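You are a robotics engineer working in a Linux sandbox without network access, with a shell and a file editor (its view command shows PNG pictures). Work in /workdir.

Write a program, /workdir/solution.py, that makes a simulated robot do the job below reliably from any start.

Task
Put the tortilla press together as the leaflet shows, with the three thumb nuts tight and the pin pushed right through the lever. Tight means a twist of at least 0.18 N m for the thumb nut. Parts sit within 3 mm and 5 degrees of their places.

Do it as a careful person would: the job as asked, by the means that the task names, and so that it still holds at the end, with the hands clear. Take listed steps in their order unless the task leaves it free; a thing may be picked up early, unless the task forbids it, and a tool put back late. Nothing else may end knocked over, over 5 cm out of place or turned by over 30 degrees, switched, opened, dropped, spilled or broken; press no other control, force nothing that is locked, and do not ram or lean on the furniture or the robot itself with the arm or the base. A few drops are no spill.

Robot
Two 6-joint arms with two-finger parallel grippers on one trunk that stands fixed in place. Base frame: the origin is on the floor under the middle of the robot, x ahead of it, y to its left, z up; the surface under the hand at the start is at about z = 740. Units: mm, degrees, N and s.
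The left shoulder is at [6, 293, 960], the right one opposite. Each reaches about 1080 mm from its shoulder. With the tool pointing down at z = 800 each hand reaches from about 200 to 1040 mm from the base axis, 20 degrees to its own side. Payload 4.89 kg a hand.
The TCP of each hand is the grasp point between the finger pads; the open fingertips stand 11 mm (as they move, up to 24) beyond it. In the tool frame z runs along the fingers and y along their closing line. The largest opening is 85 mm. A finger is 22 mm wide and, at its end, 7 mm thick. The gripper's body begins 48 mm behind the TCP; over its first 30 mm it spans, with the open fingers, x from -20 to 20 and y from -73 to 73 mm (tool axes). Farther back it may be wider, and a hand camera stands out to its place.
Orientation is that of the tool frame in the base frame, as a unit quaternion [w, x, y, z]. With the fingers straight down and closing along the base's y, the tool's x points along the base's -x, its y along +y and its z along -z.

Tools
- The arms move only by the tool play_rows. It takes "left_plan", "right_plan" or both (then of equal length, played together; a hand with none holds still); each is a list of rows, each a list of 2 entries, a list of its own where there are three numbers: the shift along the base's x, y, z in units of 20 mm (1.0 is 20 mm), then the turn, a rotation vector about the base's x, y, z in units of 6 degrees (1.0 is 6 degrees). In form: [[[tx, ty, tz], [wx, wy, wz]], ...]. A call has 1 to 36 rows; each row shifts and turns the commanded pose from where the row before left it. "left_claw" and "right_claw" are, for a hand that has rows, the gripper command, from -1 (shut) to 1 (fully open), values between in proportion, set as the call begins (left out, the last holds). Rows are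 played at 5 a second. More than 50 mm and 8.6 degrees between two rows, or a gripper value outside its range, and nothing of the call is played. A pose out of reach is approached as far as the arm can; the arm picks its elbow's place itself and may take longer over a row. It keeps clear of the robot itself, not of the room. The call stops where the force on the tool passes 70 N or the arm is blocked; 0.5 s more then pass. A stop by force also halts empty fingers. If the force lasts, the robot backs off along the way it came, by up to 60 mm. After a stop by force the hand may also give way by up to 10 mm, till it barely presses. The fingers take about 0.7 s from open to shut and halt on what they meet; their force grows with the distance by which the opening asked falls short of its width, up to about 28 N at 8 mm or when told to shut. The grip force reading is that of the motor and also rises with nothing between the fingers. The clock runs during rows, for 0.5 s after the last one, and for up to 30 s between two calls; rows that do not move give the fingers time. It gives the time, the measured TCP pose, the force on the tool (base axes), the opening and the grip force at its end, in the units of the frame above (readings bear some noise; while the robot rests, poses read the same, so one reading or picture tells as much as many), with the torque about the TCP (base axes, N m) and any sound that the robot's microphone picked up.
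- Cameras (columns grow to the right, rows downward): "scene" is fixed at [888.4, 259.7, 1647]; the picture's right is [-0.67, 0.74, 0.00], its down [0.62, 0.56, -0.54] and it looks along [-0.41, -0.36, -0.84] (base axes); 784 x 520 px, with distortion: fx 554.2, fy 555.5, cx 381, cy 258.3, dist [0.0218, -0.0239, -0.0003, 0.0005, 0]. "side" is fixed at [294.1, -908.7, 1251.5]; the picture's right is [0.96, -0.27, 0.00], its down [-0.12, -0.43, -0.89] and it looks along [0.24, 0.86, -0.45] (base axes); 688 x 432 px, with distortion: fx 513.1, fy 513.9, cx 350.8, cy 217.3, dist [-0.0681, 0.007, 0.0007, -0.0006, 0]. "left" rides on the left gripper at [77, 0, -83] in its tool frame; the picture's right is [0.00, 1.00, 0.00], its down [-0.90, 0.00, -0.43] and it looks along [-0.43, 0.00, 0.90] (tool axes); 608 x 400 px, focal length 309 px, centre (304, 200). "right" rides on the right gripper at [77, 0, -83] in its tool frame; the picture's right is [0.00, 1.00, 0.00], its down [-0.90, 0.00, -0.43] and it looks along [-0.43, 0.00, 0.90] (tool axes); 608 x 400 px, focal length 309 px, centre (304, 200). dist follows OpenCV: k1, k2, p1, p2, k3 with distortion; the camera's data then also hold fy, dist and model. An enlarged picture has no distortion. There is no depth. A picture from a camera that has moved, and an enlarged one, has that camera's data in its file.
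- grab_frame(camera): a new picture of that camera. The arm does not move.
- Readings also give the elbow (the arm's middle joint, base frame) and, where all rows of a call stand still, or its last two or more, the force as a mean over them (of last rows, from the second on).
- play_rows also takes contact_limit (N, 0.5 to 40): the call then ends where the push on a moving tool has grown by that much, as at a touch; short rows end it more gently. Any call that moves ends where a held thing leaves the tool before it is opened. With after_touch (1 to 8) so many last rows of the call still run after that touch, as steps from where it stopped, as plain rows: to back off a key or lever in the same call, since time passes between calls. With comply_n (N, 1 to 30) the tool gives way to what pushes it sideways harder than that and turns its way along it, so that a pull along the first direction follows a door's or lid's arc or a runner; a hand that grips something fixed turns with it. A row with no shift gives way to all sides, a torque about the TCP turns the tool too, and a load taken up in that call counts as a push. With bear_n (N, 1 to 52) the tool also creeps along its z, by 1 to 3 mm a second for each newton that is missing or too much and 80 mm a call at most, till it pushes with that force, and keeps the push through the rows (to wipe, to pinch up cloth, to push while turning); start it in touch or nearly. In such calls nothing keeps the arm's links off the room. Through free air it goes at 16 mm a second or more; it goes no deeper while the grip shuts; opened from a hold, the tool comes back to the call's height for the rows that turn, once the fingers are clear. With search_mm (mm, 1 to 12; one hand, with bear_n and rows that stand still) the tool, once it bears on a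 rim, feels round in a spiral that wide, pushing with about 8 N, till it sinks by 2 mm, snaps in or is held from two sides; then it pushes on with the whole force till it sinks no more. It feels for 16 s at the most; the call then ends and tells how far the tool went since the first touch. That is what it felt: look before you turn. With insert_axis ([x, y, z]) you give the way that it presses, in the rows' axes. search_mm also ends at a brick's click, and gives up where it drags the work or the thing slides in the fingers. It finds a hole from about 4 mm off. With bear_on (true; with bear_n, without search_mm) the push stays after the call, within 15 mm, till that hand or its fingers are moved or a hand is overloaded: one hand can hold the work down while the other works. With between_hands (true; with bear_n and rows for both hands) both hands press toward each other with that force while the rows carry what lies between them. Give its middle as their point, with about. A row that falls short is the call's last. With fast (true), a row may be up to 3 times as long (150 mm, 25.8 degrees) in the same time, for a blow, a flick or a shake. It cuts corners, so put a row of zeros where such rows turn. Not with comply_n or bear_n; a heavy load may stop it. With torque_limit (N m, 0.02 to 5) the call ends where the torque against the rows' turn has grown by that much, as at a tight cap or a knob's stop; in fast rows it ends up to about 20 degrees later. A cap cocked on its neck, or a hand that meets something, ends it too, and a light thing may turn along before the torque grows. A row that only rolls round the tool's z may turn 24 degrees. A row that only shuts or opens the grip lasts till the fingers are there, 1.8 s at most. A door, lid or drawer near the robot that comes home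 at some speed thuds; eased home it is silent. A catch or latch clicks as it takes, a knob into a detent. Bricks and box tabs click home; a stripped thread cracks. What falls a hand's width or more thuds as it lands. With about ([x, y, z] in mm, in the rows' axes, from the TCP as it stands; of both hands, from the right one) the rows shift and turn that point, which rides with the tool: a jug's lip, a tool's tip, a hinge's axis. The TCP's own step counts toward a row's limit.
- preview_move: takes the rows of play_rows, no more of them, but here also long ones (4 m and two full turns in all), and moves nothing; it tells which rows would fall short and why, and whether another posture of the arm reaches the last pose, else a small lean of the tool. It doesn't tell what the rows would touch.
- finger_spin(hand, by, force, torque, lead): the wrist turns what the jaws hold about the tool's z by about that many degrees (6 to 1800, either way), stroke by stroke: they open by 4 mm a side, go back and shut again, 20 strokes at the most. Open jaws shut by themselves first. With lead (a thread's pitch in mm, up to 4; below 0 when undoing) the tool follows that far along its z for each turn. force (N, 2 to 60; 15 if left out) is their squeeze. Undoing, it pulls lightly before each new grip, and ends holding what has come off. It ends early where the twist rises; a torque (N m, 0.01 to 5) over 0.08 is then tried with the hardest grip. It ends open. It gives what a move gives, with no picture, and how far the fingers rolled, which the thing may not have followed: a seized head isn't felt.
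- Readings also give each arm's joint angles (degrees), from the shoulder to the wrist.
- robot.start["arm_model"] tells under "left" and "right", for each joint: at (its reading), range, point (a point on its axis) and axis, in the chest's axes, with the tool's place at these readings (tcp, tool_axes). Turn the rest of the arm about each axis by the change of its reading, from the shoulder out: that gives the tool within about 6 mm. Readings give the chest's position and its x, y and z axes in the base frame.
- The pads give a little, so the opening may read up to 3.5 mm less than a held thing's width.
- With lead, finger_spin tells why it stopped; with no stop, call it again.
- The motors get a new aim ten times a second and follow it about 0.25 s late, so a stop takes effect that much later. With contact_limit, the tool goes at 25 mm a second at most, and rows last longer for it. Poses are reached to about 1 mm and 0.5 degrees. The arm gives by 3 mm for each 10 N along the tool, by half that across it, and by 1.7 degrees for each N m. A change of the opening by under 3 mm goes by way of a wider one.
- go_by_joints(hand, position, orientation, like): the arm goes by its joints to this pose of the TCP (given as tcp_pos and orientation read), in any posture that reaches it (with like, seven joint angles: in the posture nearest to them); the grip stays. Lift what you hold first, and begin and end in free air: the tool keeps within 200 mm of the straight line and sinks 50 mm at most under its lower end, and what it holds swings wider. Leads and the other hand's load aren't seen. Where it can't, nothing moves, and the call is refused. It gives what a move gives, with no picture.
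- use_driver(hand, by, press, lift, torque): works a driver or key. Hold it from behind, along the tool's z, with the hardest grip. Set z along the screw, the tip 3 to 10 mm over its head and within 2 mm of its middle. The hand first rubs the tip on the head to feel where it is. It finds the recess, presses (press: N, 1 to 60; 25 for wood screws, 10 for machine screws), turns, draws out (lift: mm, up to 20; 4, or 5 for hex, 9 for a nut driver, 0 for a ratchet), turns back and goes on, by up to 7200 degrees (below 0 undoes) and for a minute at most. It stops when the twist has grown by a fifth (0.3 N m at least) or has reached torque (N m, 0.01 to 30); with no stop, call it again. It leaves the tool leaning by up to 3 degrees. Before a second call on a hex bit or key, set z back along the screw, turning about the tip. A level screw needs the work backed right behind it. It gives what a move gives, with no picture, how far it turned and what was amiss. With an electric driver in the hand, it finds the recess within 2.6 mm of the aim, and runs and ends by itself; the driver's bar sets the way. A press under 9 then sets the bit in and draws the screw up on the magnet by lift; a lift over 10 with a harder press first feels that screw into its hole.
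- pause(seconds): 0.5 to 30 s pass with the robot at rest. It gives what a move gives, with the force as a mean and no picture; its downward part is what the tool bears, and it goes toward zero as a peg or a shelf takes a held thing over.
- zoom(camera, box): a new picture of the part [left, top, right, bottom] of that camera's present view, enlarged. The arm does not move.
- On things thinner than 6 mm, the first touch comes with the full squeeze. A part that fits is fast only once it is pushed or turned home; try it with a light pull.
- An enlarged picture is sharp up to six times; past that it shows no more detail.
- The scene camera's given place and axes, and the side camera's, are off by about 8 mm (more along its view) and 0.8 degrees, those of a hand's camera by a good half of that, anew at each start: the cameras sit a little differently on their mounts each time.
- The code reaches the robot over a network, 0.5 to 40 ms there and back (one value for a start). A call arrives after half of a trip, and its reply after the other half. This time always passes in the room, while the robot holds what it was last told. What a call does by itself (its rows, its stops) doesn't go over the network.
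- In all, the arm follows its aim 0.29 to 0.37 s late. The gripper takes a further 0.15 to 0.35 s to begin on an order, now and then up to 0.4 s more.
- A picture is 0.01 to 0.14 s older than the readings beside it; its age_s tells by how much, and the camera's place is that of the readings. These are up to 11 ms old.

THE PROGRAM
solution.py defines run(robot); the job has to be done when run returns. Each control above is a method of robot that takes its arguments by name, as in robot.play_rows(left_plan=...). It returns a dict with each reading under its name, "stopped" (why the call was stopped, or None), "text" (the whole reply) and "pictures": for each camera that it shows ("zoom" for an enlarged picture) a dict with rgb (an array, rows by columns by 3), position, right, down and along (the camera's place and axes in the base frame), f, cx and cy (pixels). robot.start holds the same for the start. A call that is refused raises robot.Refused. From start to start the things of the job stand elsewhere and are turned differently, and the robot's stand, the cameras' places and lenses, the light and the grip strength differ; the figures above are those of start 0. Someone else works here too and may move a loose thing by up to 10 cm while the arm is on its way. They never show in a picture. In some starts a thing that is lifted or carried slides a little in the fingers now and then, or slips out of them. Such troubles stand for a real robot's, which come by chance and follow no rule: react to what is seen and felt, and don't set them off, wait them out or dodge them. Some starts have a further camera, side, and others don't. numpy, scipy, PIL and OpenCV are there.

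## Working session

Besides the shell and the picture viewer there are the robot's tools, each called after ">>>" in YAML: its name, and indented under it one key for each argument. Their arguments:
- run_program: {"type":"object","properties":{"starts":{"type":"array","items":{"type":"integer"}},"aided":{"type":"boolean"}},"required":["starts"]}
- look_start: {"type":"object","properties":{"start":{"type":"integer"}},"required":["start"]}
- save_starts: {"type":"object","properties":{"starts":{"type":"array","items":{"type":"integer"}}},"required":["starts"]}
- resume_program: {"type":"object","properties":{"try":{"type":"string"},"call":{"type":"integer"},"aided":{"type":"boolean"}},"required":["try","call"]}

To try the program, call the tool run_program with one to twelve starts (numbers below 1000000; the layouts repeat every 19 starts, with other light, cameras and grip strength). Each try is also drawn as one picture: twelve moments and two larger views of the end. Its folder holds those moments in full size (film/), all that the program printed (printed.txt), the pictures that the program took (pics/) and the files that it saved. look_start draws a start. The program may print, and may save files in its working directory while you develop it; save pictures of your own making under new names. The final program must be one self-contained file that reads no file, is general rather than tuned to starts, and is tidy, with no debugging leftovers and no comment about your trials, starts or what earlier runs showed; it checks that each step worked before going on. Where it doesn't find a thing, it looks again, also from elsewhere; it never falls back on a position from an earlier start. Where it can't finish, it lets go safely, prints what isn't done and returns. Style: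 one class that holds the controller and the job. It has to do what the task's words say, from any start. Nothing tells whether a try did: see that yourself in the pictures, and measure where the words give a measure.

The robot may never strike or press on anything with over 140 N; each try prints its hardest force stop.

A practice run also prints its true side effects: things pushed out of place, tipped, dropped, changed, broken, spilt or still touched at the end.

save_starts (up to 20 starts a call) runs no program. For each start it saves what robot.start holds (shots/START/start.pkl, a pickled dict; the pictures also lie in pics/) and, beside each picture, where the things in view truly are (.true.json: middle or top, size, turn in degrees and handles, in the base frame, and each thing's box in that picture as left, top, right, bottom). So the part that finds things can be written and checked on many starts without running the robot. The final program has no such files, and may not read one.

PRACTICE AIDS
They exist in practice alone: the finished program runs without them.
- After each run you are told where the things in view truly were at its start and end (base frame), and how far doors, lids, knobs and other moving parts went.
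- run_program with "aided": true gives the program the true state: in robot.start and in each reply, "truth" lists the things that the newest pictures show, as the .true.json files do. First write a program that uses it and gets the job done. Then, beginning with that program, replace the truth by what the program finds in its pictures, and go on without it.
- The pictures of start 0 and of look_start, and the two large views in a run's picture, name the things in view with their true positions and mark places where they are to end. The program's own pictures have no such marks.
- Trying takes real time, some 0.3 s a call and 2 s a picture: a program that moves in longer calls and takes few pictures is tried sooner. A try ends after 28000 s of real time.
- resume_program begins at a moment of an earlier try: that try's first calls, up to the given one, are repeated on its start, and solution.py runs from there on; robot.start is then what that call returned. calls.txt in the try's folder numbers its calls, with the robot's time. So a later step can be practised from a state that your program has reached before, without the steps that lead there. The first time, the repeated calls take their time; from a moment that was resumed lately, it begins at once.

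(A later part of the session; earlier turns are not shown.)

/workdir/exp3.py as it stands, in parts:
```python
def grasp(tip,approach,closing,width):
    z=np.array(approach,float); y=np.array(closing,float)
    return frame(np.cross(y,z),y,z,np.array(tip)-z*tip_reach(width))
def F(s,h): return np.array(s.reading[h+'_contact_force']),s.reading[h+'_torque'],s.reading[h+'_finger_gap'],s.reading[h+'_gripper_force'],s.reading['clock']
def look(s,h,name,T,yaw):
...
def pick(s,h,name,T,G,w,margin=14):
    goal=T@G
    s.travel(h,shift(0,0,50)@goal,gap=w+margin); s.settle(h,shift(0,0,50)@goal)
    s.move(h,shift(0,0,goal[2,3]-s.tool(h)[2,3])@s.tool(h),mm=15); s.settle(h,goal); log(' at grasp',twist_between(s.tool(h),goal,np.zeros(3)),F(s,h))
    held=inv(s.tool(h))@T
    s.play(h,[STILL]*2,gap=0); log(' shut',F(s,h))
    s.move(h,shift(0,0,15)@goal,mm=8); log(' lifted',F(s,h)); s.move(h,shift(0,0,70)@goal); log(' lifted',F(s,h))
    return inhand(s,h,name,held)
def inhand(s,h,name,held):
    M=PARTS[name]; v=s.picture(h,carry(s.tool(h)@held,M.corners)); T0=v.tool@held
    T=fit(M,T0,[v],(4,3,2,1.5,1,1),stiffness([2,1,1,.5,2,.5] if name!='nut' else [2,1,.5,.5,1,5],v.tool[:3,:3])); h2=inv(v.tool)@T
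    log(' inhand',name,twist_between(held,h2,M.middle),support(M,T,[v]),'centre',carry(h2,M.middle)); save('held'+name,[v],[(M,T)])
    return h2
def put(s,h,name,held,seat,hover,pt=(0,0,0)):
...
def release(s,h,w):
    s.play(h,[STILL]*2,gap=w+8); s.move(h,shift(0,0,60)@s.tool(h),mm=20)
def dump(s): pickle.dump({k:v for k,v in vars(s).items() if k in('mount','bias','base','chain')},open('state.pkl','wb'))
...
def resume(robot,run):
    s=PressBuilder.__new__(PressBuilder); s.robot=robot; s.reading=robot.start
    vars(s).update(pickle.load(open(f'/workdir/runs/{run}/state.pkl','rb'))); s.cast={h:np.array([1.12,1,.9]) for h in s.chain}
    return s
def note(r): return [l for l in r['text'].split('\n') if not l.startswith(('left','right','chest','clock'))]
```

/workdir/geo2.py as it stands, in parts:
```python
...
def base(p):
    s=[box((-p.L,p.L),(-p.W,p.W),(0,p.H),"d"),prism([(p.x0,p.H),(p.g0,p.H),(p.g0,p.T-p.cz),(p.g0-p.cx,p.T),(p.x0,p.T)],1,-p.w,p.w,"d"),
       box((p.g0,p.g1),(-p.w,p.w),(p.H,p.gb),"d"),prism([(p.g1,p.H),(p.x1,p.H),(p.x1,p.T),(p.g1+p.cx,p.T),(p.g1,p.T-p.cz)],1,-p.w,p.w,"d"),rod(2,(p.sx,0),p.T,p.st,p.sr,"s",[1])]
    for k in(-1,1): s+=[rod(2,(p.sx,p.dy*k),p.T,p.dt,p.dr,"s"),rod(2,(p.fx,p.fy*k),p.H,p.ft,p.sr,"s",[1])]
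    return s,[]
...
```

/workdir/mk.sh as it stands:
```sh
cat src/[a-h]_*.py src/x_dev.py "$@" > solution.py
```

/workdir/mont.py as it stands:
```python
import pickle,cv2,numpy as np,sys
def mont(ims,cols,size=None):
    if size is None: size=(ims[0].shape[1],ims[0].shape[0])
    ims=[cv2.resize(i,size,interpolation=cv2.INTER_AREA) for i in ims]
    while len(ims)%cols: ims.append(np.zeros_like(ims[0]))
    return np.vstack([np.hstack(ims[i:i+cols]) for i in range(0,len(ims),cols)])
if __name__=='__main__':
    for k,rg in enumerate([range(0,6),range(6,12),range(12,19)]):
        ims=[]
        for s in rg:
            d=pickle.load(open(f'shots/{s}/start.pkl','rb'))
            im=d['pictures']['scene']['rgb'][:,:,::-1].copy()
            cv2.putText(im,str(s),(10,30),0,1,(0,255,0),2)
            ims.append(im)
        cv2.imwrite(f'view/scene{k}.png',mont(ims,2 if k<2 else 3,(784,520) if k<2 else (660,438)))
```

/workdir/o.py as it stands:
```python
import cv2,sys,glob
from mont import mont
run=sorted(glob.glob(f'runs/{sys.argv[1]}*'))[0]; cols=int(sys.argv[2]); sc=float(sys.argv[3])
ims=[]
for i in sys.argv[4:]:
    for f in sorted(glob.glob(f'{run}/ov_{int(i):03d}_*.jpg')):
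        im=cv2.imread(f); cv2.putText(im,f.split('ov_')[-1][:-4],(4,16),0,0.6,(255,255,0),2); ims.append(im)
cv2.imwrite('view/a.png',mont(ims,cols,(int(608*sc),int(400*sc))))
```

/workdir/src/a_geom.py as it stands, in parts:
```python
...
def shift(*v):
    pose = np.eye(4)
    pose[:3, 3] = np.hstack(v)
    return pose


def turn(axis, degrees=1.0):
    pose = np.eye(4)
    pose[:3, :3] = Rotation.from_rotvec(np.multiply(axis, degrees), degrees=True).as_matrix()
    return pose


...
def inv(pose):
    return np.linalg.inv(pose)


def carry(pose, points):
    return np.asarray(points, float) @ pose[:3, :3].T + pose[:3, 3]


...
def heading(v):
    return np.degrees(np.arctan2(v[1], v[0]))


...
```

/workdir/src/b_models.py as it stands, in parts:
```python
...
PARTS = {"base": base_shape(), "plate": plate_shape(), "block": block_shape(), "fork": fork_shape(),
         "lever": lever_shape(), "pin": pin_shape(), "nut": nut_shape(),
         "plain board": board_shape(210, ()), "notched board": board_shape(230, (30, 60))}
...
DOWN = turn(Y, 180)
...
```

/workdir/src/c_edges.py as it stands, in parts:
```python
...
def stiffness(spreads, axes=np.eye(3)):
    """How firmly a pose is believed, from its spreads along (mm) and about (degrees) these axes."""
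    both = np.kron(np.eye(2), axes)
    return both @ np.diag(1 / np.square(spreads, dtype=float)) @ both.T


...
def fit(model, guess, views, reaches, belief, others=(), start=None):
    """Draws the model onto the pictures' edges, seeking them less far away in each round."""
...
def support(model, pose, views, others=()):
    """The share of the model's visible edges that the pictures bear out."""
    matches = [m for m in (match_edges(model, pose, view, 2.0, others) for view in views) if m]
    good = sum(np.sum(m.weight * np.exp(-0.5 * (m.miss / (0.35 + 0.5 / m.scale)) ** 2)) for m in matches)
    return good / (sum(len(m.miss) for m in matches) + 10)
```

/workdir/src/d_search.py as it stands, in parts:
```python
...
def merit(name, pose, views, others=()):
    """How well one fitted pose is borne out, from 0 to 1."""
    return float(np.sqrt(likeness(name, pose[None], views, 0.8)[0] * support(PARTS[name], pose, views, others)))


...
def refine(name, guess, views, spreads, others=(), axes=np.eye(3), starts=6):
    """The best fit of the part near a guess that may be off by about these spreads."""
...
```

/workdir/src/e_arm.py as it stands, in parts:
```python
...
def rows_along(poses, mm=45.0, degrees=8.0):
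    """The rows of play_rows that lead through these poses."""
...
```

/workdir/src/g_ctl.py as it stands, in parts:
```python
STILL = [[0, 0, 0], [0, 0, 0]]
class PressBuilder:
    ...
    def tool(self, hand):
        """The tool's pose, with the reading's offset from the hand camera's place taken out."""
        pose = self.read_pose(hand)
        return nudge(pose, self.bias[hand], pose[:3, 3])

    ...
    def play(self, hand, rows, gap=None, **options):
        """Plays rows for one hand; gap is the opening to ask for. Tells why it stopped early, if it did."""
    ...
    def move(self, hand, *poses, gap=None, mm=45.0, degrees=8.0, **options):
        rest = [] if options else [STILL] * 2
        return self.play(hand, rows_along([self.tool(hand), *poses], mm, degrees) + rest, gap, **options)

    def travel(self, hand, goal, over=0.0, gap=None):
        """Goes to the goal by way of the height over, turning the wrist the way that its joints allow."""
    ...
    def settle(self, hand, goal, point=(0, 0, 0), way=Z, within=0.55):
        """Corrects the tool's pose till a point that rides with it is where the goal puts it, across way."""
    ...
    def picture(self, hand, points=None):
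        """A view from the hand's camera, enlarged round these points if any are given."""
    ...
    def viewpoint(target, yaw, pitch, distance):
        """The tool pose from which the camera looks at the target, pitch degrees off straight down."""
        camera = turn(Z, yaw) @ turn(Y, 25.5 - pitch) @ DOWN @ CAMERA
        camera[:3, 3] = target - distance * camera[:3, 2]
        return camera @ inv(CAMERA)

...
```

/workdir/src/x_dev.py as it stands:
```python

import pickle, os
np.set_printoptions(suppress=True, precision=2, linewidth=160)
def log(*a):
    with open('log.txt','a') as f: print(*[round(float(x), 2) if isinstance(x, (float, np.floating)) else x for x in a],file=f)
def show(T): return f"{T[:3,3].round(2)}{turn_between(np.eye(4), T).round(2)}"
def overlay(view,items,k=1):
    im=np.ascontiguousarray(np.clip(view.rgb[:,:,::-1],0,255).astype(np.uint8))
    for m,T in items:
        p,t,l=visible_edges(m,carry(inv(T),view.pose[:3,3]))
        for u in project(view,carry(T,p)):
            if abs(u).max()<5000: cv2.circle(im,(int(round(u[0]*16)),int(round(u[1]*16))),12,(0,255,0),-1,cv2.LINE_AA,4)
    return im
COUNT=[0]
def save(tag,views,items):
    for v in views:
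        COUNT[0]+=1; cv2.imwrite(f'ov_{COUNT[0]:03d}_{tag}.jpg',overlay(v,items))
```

```bash
cd /workdir; cat runs/015*/log.txt | sed 's/array//g'
```

```text
bear [114.51   0.58  88.53] 8.0 [-5.3  0.9  6.4] [-0.02, 0.08, 0.03] 27.4 40.0 139.2 []
spin [113.9    0.67  87.23] -121.5 [ 0.3 -0.3 -0.3] [-0.01, 0.03, 0.01] 41.2 0.1 208.6 ['fingers rolled: 1030.0', 'strokes: 7']
   nut [113.48  -0.02  65.14][ 0.69 -0.49 13.56] 0.82
spin [113.25   0.54  84.17] -121.2 [-0.4 -0.9 -0.8] [0.03, 0.02, 0.01] 41.2 0.0 275.3 ['fingers rolled: 900.0', 'strokes: 6']
   nut [113.65  -0.14  62.57][ 0.77 -0.51 13.23] 0.82
shut [113.46   0.07  84.15] -121.3 [-0.2  0.4 -0.1] [0.0, -0.01, 0.05] 26.4 39.4 277.1 []
turn [113.36   0.07  84.05] -127.4 [-0.8 -0.8 -0.1] [0.03, -0.05, 0.04] 26.4 39.5 278.7 []
turn [113.36   0.07  84.05] -133.2 [ 0.2 -0.4 -0.3] [0.01, 0.03, -0.02] 26.4 39.8 280.4 []
turn [113.36   0.07  84.05] -139.1 [-2.1  3.2  0.6] [-0.05, 0.0, -0.01] 26.4 39.8 282.0 []
turn [113.35   0.17  84.05] -145.0 [-0.3  0.3 -0.6] [-0.02, 0.0, 0.03] 26.4 39.3 283.6 []
turn [113.57  -0.43  83.95] -146.6 [-3.2  5.8 -0.3] [-0.12, -0.03, 0.02] 26.4 39.9 285.3 []
turn [114.63  -3.41  83.95] -147.0 [-3.1  4.4  0.5] [-0.01, -0.04, 0.0] 26.4 40.1 286.9 []
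turn [115.27  -5.39  83.85] -147.4 [-4.1  6.4  1.1] [-0.03, 0.01, 0.03] 26.4 39.5 288.6 []
turn [116.72  -7.46  83.95] -147.8 [-6.4  5.9  0.3] [-0.04, -0.03, 0.03] 27.2 39.9 290.2 []
turn [117.68 -10.44  83.85] -148.3 [-4.2  6.3  0.5] [-0.15, -0.02, 0.01] 27.2 40.0 291.9 []
turn [119.03 -12.82  83.55] -148.3 [-5.1  3.6  0.3] [-0.15, -0.05, 0.0] 27.2 39.6 293.5 []
turn [120.18 -15.29  83.75] -148.7 [-3.2  4.  -0.8] [-0.24, -0.16, -0.02] 27.2 39.8 295.1 []
turn [121.03 -17.37  83.55] -149.1 [-3.6  3.2 -0.6] [-0.27, -0.2, -0.01] 27.2 39.5 296.8 []
turn [122.47 -19.64  83.84] -149.6 [-3.8  4.3  0.5] [-0.37, -0.2, -0.02] 27.2 39.9 298.4 []
turn [123.54 -22.92  83.44] -150.0 [-4.7  3.8  0.4] [-0.32, -0.16, 0.02] 27.2 39.5 300.1 []
   nut [114.46  -0.53  76.85][  0.08   0.02 -13.07] 0.12
```

```bash
cd /workdir; head -100 runs/015*/calls.txt | tail -9 | tr '\n' ';'; python3 -c "
import pickle;print(pickle.load(open('runs/013_start21/state.pkl','rb'))['chain']['right'].range.tolist())"; cat > exp3b.py <<'E'
def run(robot):
    s=resume(robot,'013_start21'); h='right'
    def st(tag): T=inv(s.base)@s.tool(h); log(tag,T[:3,3],round(heading(-T[:3,0]),1),*F(s,h),[x[:50] for x in note(s.reading)])
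    def nut():
        v=s.picture(h,carry(s.base,[(100,-25,50),(130,25,85)]))
        T=refine('nut',s.base@shift(114.5,0,62),[v],[.3,.3,4,.3,.3,10]); log('   nut',show(inv(s.base)@T),merit('nut',T,[v]))
    def at(yaw): return s.base@shift(114.5,0,s0)@turn(Z,yaw)@DOWN
    s0=83.5
    s.move(h,at(-40),at(40)); s.settle(h,at(40))
    for k in range(12):
        r=s.play(h,[STILL]+[[[0,0,0],[0,0,-10/6]]]*8,gap=0,torque_limit=0.1); st('turn')
        if r: break
        s.play(h,[STILL]+[[[0,0,0],[0,0,20/6]]]*4,gap=36)
    for k in range(14):
        s.play(h,[STILL]*4); st('rest')
        if abs(s.reading['right_torque'][2])>0.4: break
        s.play(h,[[[0,0,0],[0,0,-.5]]])
    s.play(h,[STILL]*2,gap=36); nut()
E
sh mk.sh exp3.py exp3b.py
```

```text
92 136.9 s play_rows;93 139.2 s play_rows;94 208.6 s finger_spin;95 208.6 s zoom;96 275.3 s finger_spin;97 275.3 s zoom;98 277.1 s play_rows;99 278.7 s play_rows;100 280.4 s play_rows;[[-170.0, 170.0], [-95.0, 112.0], [2.0, 164.0], [-66.0, 273.0], [-170.0, 170.0], [-175.0, 175.0]]
```

>>> resume_program:
  try: "015_start21"
  call: 97

```text
start 21: the program ran to its end; ended at 327 s after 36 calls; force stops 0; side effects: none; picture: runs/016_start21/film.png
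truly, at the start (base frame, mm): tortilla press base middle [493.0, 16.0, 773.0], turned -91.0 degrees; pressing plate middle [447.0, 253.0, 774.0], turned -88.0 degrees; hinge block middle [609.0, 258.0, 754.0], turned -88.0 degrees; lever fork middle [616.0, -195.0, 788.0], turned -90.0 degrees; press lever middle [548.0, -396.0, 751.0], turned -100.0 degrees; lever pin middle [540.0, -183.0, 766.0], turned -180.0 degrees; thumb nut middle [494.0, -115.0, 756.0], turned 7.0 degrees; thumb nut middle [424.0, -234.0, 756.0], turned -105.0 degrees; thumb nut middle [358.0, -204.0, 756.0], turned -85.0 degrees; plain parts board middle [494.0, 254.0, 744.0], turned -88.0 degrees; press leaflet middle [817.0, -36.0, 873.0], turned -99.0 degrees; notched parts board middle [501.0, -220.0, 753.0], turned -90.0 degrees
truly, at the end (base frame, mm): tortilla press base middle [487.0, 17.0, 773.0], turned -91.0 degrees; pressing plate middle [493.0, 15.0, 791.0], turned -91.0 degrees; hinge block middle [591.0, 15.0, 787.0], turned -91.0 degrees; lever fork middle [616.0, -195.0, 788.0], turned -90.0 degrees; press lever middle [548.0, -396.0, 751.0], turned -100.0 degrees; lever pin middle [540.0, -183.0, 766.0], turned -180.0 degrees; thumb nut middle [494.0, -115.0, 756.0], turned 7.0 degrees; thumb nut middle [600.0, 15.0, 801.0], turned -151.0 degrees; thumb nut middle [358.0, -204.0, 756.0], turned -85.0 degrees; press leaflet middle [817.0, -36.0, 873.0], turned -99.0 degrees; notched parts board middle [501.0, -220.0, 753.0], turned -90.0 degrees; plain parts board middle [494.0, 254.0, 744.0], turned -88.0 degrees
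```

```bash
cd /workdir; grep -v settle runs/016*/log.txt | sed 's/array//g'
```

```text
turn [114.21   0.47  84.13] -39.7 [-0.2 -0.5 -0.3] [0.02, 0.03, 0.05] 28.0 40.2 283.4 []
turn [114.42  -0.02  84.03] -39.9 [-0.3  0.1 -0.3] [0.05, 0.02, 0.0] 27.0 40.1 288.3 []
turn [114.92  -0.31  84.23] -30.1 [-1.3  0.   1.3] [0.0, -0.01, -0.11] 27.3 39.9 293.4 ['stopped in row 9 (right hand): the torque grew by ']
rest [114.92  -0.31  84.23] -29.9 [0.1 0.1 0.7] [0.05, -0.04, -0.04] 27.3 39.7 294.8 []
rest [114.92  -0.31  84.23] -32.7 [-0.2 -0.5 -0.3] [-0.02, -0.01, 0.04] 27.3 39.9 297.1 []
rest [114.83  -0.41  84.23] -35.7 [-0.1 -1.   2.9] [0.01, 0.03, 0.06] 27.3 40.5 299.4 []
rest [114.83  -0.41  84.23] -38.7 [-3.  -2.9  3.9] [0.02, 0.02, 0.06] 27.3 39.8 301.7 []
rest [114.73  -0.51  84.23] -41.8 [ 2.9 -1.8  1.1] [-0.04, -0.04, 0.14] 27.3 39.6 304.0 []
rest [114.73  -0.51  84.23] -44.8 [1.1 0.5 1.4] [-0.18, 0.17, 0.11] 27.3 39.3 306.2 []
rest [114.73  -0.51  84.13] -47.5 [1.2 1.  0.9] [-0.05, 0.03, 0.14] 27.3 39.1 308.5 []
rest [114.63  -0.52  84.03] -50.4 [ 3.2 -1.  -0.2] [-0.08, 0.07, 0.18] 27.3 39.5 310.8 []
rest [114.73  -0.61  84.03] -53.5 [-1.7 -4.7  0.3] [-0.05, -0.09, 0.18] 27.9 39.8 313.1 []
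rest [114.52  -0.32  84.13] -56.4 [-1.1 -2.1  0.3] [-0.08, -0.02, 0.21] 27.9 39.9 315.4 []
rest [114.53  -0.42  84.03] -59.4 [-4.1 -2.2  1.1] [-0.16, 0.2, 0.18] 27.9 39.9 317.9 []
rest [114.53  -0.62  83.93] -62.3 [-4.3 -4.3  1.2] [0.04, -0.09, 0.08] 27.9 39.9 320.1 []
rest [114.53  -0.82  83.93] -65.8 [-3.9 -3.1  0.4] [0.11, -0.18, 0.05] 27.7 39.7 322.4 []
rest [114.53  -0.62  83.63] -68.7 [-2.1 -2.1 -1.1] [-0.08, 0.12, 0.1] 27.7 40.4 324.7 []
   nut [114.02  -0.19  61.67][ 0.67  0.24 28.96] 0.8
```

```bash
cd /workdir; tail -1 runs/016*/calls.txt; cat > exp3b.py <<'E'
def run(robot):
    s=resume(robot,'013_start21'); h='right'
    def st(tag): T=inv(s.base)@s.tool(h); log(tag,T[:3,3],round(heading(-T[:3,0]),1),*F(s,h),[x[:150] for x in note(s.reading)])
    def nut():
        v=s.picture(h,carry(s.base,[(100,-25,50),(130,25,85)]))
        T=refine('nut',s.base@shift(114.5,0,62),[v],[.3,.3,4,.3,.3,10]); T=inv(s.base)@T; log('   nut',T[:3,3],heading(T[:3,0])%30,merit('nut',s.base@T,[v]))
    def at(yaw): return s.base@shift(114.3,-.2,s0)@turn(Z,yaw)@DOWN
    s0=81.5
    s.move(h,at(0),at(30)); s.settle(h,at(30)); nut()
    for tq,f in ((0.2,15),(0.26,60),(0.32,60),(0.4,60)):
        s.reading=robot.finger_spin(hand=h,by=50,lead=1.0,torque=tq,force=f); st(f'spin {tq}'); log([k for k in s.reading if not k.startswith(('left','right','chest'))]); nut()
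        s.move(h,at(30))
E
sh mk.sh exp3.py exp3b.py
```

```text
133 327.4 s zoom
```

>>> resume_program:
  try: "016_start21"
  call: 133

```text
start 21: the program ran to its end; ended at 392 s after 14 calls; force stops 0; side effects: none; picture: runs/017_start21/film.png
truly, at the start (base frame, mm): tortilla press base middle [493.0, 16.0, 773.0], turned -91.0 degrees; pressing plate middle [447.0, 253.0, 774.0], turned -88.0 degrees; hinge block middle [609.0, 258.0, 754.0], turned -88.0 degrees; lever fork middle [616.0, -195.0, 788.0], turned -90.0 degrees; press lever middle [548.0, -396.0, 751.0], turned -100.0 degrees; lever pin middle [540.0, -183.0, 766.0], turned -180.0 degrees; thumb nut middle [494.0, -115.0, 756.0], turned 7.0 degrees; thumb nut middle [424.0, -234.0, 756.0], turned -105.0 degrees; thumb nut middle [358.0, -204.0, 756.0], turned -85.0 degrees; plain parts board middle [494.0, 254.0, 744.0], turned -88.0 degrees; press leaflet middle [817.0, -36.0, 873.0], turned -99.0 degrees; notched parts board middle [501.0, -220.0, 753.0], turned -90.0 degrees
truly, at the end (base frame, mm): tortilla press base middle [487.0, 17.0, 773.0], turned -91.0 degrees; pressing plate middle [493.0, 15.0, 791.0], turned -91.0 degrees; hinge block middle [591.0, 15.0, 787.0], turned -91.0 degrees; lever fork middle [616.0, -195.0, 788.0], turned -90.0 degrees; press lever middle [548.0, -396.0, 751.0], turned -100.0 degrees; lever pin middle [540.0, -183.0, 766.0], turned -180.0 degrees; thumb nut middle [494.0, -115.0, 756.0], turned 7.0 degrees; thumb nut middle [600.0, 15.0, 801.0], turned -151.0 degrees; thumb nut middle [358.0, -204.0, 756.0], turned -85.0 degrees; press leaflet middle [817.0, -36.0, 873.0], turned -99.0 degrees;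 notched parts board middle [501.0, -220.0, 753.0], turned -90.0 degrees; plain parts board middle [494.0, 254.0, 744.0], turned -88.0 degrees
```

```bash
cd /workdir; grep -v settle runs/017*/log.txt | sed 's/array//g'
```

```text
   nut [114.42   0.95  61.62] 29.38 0.79
spin 0.2 [114.07   0.7   82.21] 27.4 [-0.2  0.2 -0.1] [0.02, 0.03, -0.03] 42.3 0.0 343.8 ['fingers rolled: 0.0', 'strokes: 2', 'stopped: the twist at the wrist rose to the torque asked for']
['stopped', 'text', 'clock', 'fingers rolled', 'strokes', 'pictures']
   nut [114.19   0.95  61.56] 7.32 0.78
spin 0.26 [113.84   0.47  81.61] 22.6 [ 0.   0.9 -0.8] [0.01, 0.03, -0.01] 41.4 0.0 359.1 ['fingers rolled: 0.0', 'strokes: 2', 'stopped: the twist at the wrist rose to the torque asked for']
['stopped', 'text', 'clock', 'fingers rolled', 'strokes', 'pictures']
   nut [114.27   1.    61.47] 7.46 0.78
spin 0.32 [113.84   0.93  81.24] 19.6 [ 0.3 -0.9 -0.1] [0.0, -0.03, 0.01] 41.4 0.0 374.2 ['fingers rolled: 1.0', 'strokes: 2', 'stopped: the twist at the wrist rose to the torque asked for']
['stopped', 'text', 'clock', 'fingers rolled', 'strokes', 'pictures']
   nut [114.36   1.04  61.51] 4.21 0.79
spin 0.4 [113.86   0.59  81.54] 15.0 [ 1.2  0.6 -0.2] [0.01, 0.0, -0.01] 42.5 0.0 390.1 ['fingers rolled: 0.0', 'strokes: 2', 'stopped: the twist at the wrist rose to the torque asked for']
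['stopped', 'text', 'clock', 'fingers rolled', 'strokes', 'pictures']
   nut [114.53   0.88  61.5 ] 0.06 0.77
```

```bash
cd /workdir; python3 - <<'E'
p='/workdir/exp3.py'; t=open(p).read()
t=t.replace("T=fit(M,T0,[v],(4,3,2,1.5,1,1),stiffness([2,1,1,.5,2,.5] if name!='nut' else [2,1,.5,.5,1,5],v.tool[:3,:3]))","T=refine(name,T0,[v],[4,.5,4,.5,6,.7] if name!='nut' else [3,.5,3,.5,5,5],axes=v.tool[:3,:3])")
t+='''
def st(s,h,tag): T=inv(s.base)@s.tool(h); log(tag,T[:3,3],round(heading(-T[:3,0]),1),*F(s,h),[x[:60] for x in note(s.reading)])
def rebase(s,h,at,seated):
    vs=[]
    for yaw in (-30,30):
        s.travel(h,s.viewpoint(carry(s.base,at),yaw,20,280),gap=85); vs.append(s.picture(h,carry(s.base,PARTS['base'].corners)))
    oth=[(PARTS[n].solids,s.base@T) for n,T in seated]
    b=refine('base',s.base,vs,[3,3,.5,.01,.01,1],oth); log('base',show(b),support(PARTS['base'],b,vs,oth)); s.base=b
def screw(s,h,x,y,z0,yaw,half):
    s.play(h,[STILL]*8,bear_n=4); st(s,h,'bear')
    here=s.tool(h); z=(inv(s.base)@here)[2,3]
    def at(a,dz): return s.base@shift(x,y,z+dz)@turn(Z,yaw+a)@DOWN
    s.play(h,[STILL]+rows_along([s.tool(h),at(half,0)],degrees=20)+[STILL]*2,gap=36)
    for k in range(40):
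        r=s.play(h,[STILL]+[[[0,0,-2*half/360/20/7],[0,0,-2*half/42]]]*7,gap=0,torque_limit=0.1)
        if k%6==0 or r: st(s,h,f'turn{k}')
        s.play(h,[STILL]+rows_along([s.tool(h),at(half,-(k+1)*2*half/360)],degrees=20)+[STILL]*2,gap=36)
        if r:
            s.reading=s.robot.finger_spin(hand=h,by=50,lead=1.0,torque=.3,force=60); st(s,h,'spin')
            if s.reading['stopped']: break
            s.move(h,at(half,-(k+1)*2*half/360),degrees=20)
    v=s.picture(h,carry(s.base,[(x-15,y-25,z-35),(x+15,y+25,z)]))
    T=refine('nut',s.base@shift(x,y,z-26),[v],[.5,.5,4,.3,.3,10]); log('   nut',(inv(s.base)@T)[:3,3],merit('nut',T,[v]))
    s.move(h,shift(0,0,90)@s.tool(h))
'''
open(p,'w').write(t)
E
cat > exp3b.py <<'E'
def run(robot):
    s=resume(robot,'013_start21'); h='right'
    s.move(h,shift(0,0,100)@s.tool(h))
    seated=[('plate',shift(-11.85,0,25)),('block',shift(104.05,0,46.8))]
    rebase(s,h,(-60,0,30),seated)
    T=look(s,h,'fork',shift(616,-195,748),30)
    held=pick(s,h,'fork',T,grasp((0,0,48),-Z,Y,48),48)
    put(s,h,'fork',held,shift(-111,0,25),28); release(s,h,48)
    seated.append(('fork',shift(-111,0,25)))
    for p,y in (((494,-115),60.2),((358,-204),-60.2)):
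        rebase(s,h,(-60,0,30),seated)
        T=look(s,h,'nut',shift(*p,756.5),0)
        T=shift(T[:3,3])@turn(Z,(heading(T[:3,0])+15)%30-15)
        held=pick(s,h,'nut',T,grasp((0,0,-6),-Z,Y,27),27)
        yaw=-90 if y>0 else 90
        put(s,h,'nut',held,shift(-111,y,58.2-3)@turn(Z,yaw),7)
        screw(s,h,-111,y,58.2,yaw,35)
    dump(s)
E
sh mk.sh exp3.py exp3b.py
```

```text
(no output)
```

>>> resume_program:
  try: "017_start21"
  call: 147

```text
start 21: the program ran to its end; ended at 746 s after 175 calls; force stops 1, the hardest at 90 N; side effects: none; picture: runs/018_start21/film.png
truly, at the start (base frame, mm): tortilla press base middle [493.0, 16.0, 773.0], turned -91.0 degrees; pressing plate middle [447.0, 253.0, 774.0], turned -88.0 degrees; hinge block middle [609.0, 258.0, 754.0], turned -88.0 degrees; lever fork middle [616.0, -195.0, 788.0], turned -90.0 degrees; press lever middle [548.0, -396.0, 751.0], turned -100.0 degrees; lever pin middle [540.0, -183.0, 766.0], turned -180.0 degrees; thumb nut middle [494.0, -115.0, 756.0], turned 7.0 degrees; thumb nut middle [424.0, -234.0, 756.0], turned -105.0 degrees; thumb nut middle [358.0, -204.0, 756.0], turned -85.0 degrees; plain parts board middle [494.0, 254.0, 744.0], turned -88.0 degrees; press leaflet middle [817.0, -36.0, 873.0], turned -99.0 degrees; notched parts board middle [501.0, -220.0, 753.0], turned -90.0 degrees
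truly, at the end (base frame, mm): tortilla press base middle [462.0, 52.0, 773.0], turned -105.0 degrees; pressing plate middle [468.0, 53.0, 791.0], turned -106.0 degrees; hinge block middle [562.0, 25.0, 787.0], turned -105.0 degrees; lever fork middle [355.0, 82.0, 805.0], turned -105.0 degrees; press lever middle [548.0, -396.0, 751.0], turned -100.0 degrees; lever pin middle [540.0, -183.0, 766.0], turned -180.0 degrees; thumb nut middle [405.0, 70.0, 791.0], turned -104.0 degrees; thumb nut middle [571.0, 22.0, 801.0], turned -166.0 degrees; thumb nut middle [358.0, -75.0, 748.0], turned -30.0 degrees; notched parts board middle [501.0, -220.0, 753.0], turned -90.0 degrees; plain parts board middle [498.0, 270.0, 744.0], turned -92.0 degrees; press leaflet middle [817.0, -36.0, 873.0], turned -99.0 degrees
```

```bash
cd /workdir; grep -v -e settle -e lifted runs/018*/log.txt | sed 's/array//g'; tail -1 runs/018*/calls.txt
```

```text
base [485.78  16.32 740.49][-0.01 -0.03 -1.19] 0.7
look fork [ 615.08 -195.04  749.08][-0.12  0.04 -0.13] 0.88
 at grasp [-0.42 -0.12  0.8   0.07 -0.11 -0.27] (([-0.7,  0. ,  0.5]), [0.01, 0.03, -0.01], 62.6, 0.0, 411.3)
 shut (([ 0.5,  0.6, -0.6]), [0.03, 0.0, -0.03], 48.0, 39.6, 413.5)
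 inhand fork [ 0.22  0.23 -0.98 -0.03  0.39 -0.01] 0.88 centre [ 0.59  0.15 27.74]
 inhand fork [ 0.18  0.01  0.03  0.01 -0.3   0.  ] 0.87 centre [ 0.77  0.16 27.77]
 down stopped in row 21 (r [ 0.75  1.    1.7  -0.11  0.05 -0.04] (([ 0.3,  0.2, -0.3]), [-0.01, 0.01, 0.0], 48.0, 39.9, 432.2)
base [485.83  16.12 740.49][-0.01 -0.03 -1.15] 0.7
look nut [ 493.5  -114.97  756.35][0.83 1.97 7.14] 0.83
 at grasp [-0.48  0.1  -0.31 -0.27  0.17 -0.3 ] (([-1.1, -1.3,  0.2]), [0.03, 0.0, 0.04], 41.7, 0.0, 458.4)
 shut (([ 0. , -0.4,  0. ]), [0.0, 0.02, -0.04], 27.9, 40.2, 460.5)
 inhand nut [-0.03  0.04 -1.01  0.05  1.43  0.  ] 0.84 centre [ 0.5   0.13 17.27]
 inhand nut [ -0.49   0.16  -0.41  -1.12   0.29 -24.11] 0.8 centre [ 0.01  0.29 16.86]
 down stopped in row 4 (ri [ 0.62 -0.86 33.14  0.09 -0.19  0.64] (([ 0.1, -3.1,  0.3]), [0.02, -0.03, 0.27], 27.8, 39.9, 475.8)
bear [-110.37   59.95  105.18] -113.2 [ 1.1 -6.   3.2] [-0.01, -0.01, 0.27] 27.8 39.8 478.0 ['stops so far: 1, the hardest at 90 N']
turn0 [-110.16   59.26  104.08] -54.7 [ 0.9 -4.3  2.7] [-0.11, -0.02, -0.01] 0.0 29.2 481.5 ['stops so far: 1, the hardest at 90 N', 'stopped in row 1 (right hand): the torque grew by the amount']
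spin [-109.37   60.27  106.28] -55.3 [ 0.4 -1.6 -0.3] [0.02, 0.0, 0.0] 0.1 32.0 486.7 ['stops so far: 1, the hardest at 90 N', 'fingers rolled: 0.0', 'strokes: 0', 'stopped: the jaws are shut, and hold nothing']
   nut [-113.21   59.33   87.62] 0.18
base [486.09  26.26 740.36][-0.01 -0.03 -3.78] 0.13
look nut [ 357.52 -204.04  756.41][0.04 2.13 4.57] 0.84
 at grasp [-0.29  0.3   0.11  0.19  0.23  0.21] (([-0.2,  0.5, -0.3]), [-0.02, -0.01, -0.01], 41.8, 0.1, 506.1)
 shut (([-0.3,  0.2,  0.1]), [0.01, 0.01, -0.03], 28.1, 40.2, 507.8)
 inhand nut [-0.41 -0.24 -0.45 -0.06  1.14 -0.32] 0.82 centre [-0.07  0.15 17.41]
 inhand nut [ 0.61  0.02 -0.68  0.17  0.49 -0.03] 0.84 centre [ 0.53  0.17 16.72]
 down None [-0.18  0.57 -2.68 -0.09  0.21  0.23] (([ 0.4,  1.2, -0.6]), [-0.03, 0.01, 0.0], 28.1, 39.7, 521.7)
bear [-110.8   -59.33   59.05] 89.7 [-0.4  0.6 -0.8] [0.0, -0.01, 0.0] 28.1 39.7 523.9 ['stops so far: 1, the hardest at 90 N']
turn0 [-111.06  -59.95   58.65] 54.9 [ 0.  -0.1  0.4] [0.01, -0.01, 0.0] 0.0 32.5 528.6 ['stops so far: 1, the hardest at 90 N']
turn6 [-111.03  -60.45   58.15] 54.7 [-0.2 -0.1 -0.3] [0.03, -0.01, 0.0] 0.0 32.2 561.5 ['stops so far: 1, the hardest at 90 N']
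turn12 [-110.98  -59.74   57.05] 54.9 [ 0.   0.2 -0.1] [-0.01, 0.01, -0.03] 0.1 31.7 594.0 ['stops so far: 1, the hardest at 90 N']
turn18 [-111.26  -60.06   54.95] 54.9 [-0.1 -0.6 -0.8] [0.0, 0.04, -0.02] 0.0 32.3 627.1 ['stops so far: 1, the hardest at 90 N']
turn24 [-111.27  -59.86   54.45] 54.9 [-0.2  0.8  0.2] [0.05, -0.02, 0.02] 0.2 31.6 659.6 ['stops so far: 1, the hardest at 90 N']
turn30 [-111.42  -60.57   52.65] 54.9 [0.5 0.2 0. ] [-0.03, -0.01, 0.04] 0.2 32.1 692.3 ['stops so far: 1, the hardest at 90 N']
turn36 [-110.77  -59.83   52.75] 55.1 [ 0.2 -0.2  0.3] [0.03, -0.01, -0.03] 0.2 32.1 725.1 ['stops so far: 1, the hardest at 90 N']
   nut [-109.45  -59.98   49.51] 0.16
322 745.7 s play_rows
```

```bash
cd /workdir; ls runs/018*/ | tr '\n' ' '; python o.py 018 3 0.8 3 5 9 10 15; grep -n "" runs/018*/calls.txt | sed -n 148,185p | cut -d: -f2 | tr '\n' ';'
```

```text
calls.txt film film.png log.txt ov_001_fork.jpg ov_002_fork.jpg ov_003_heldfork.jpg ov_004_heldfork.jpg ov_005_hoverfork.jpg ov_006_nut.jpg ov_007_nut.jpg ov_008_heldnut.jpg ov_009_heldnut.jpg ov_010_hovernut.jpg ov_011_nut.jpg ov_012_nut.jpg ov_013_heldnut.jpg ov_014_heldnut.jpg ov_015_hovernut.jpg pics printed.txt solution.py state.pkl 148 393.3 s play_rows;149 395.9 s play_rows;150 395.9 s zoom;151 398.8 s play_rows;152 398.8 s zoom;153 401.8 s play_rows;154 401.8 s zoom;155 404.4 s play_rows;156 404.4 s zoom;157 406.9 s play_rows;158 408.8 s play_rows;159 410.0 s play_rows;160 411.3 s play_rows;161 413.5 s play_rows;162 415.0 s play_rows;163 416.4 s play_rows;164 416.4 s zoom;165 419.8 s play_rows;166 419.8 s zoom;167 421.1 s play_rows;168 422.4 s play_rows;169 423.6 s play_rows;170 424.8 s play_rows;171 426.1 s play_rows;172 427.3 s play_rows;173 427.3 s grab_frame;174 432.2 s play_rows;175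 433.4 s play_rows;176 435.1 s play_rows;177 436.9 s play_rows;178 436.9 s zoom;179 439.6 s play_rows;180 439.6 s zoom;181 442.5 s play_rows;182 442.5 s zoom;183 445.4 s play_rows;184 445.4 s zoom;185 447.9 s play_rows;
```

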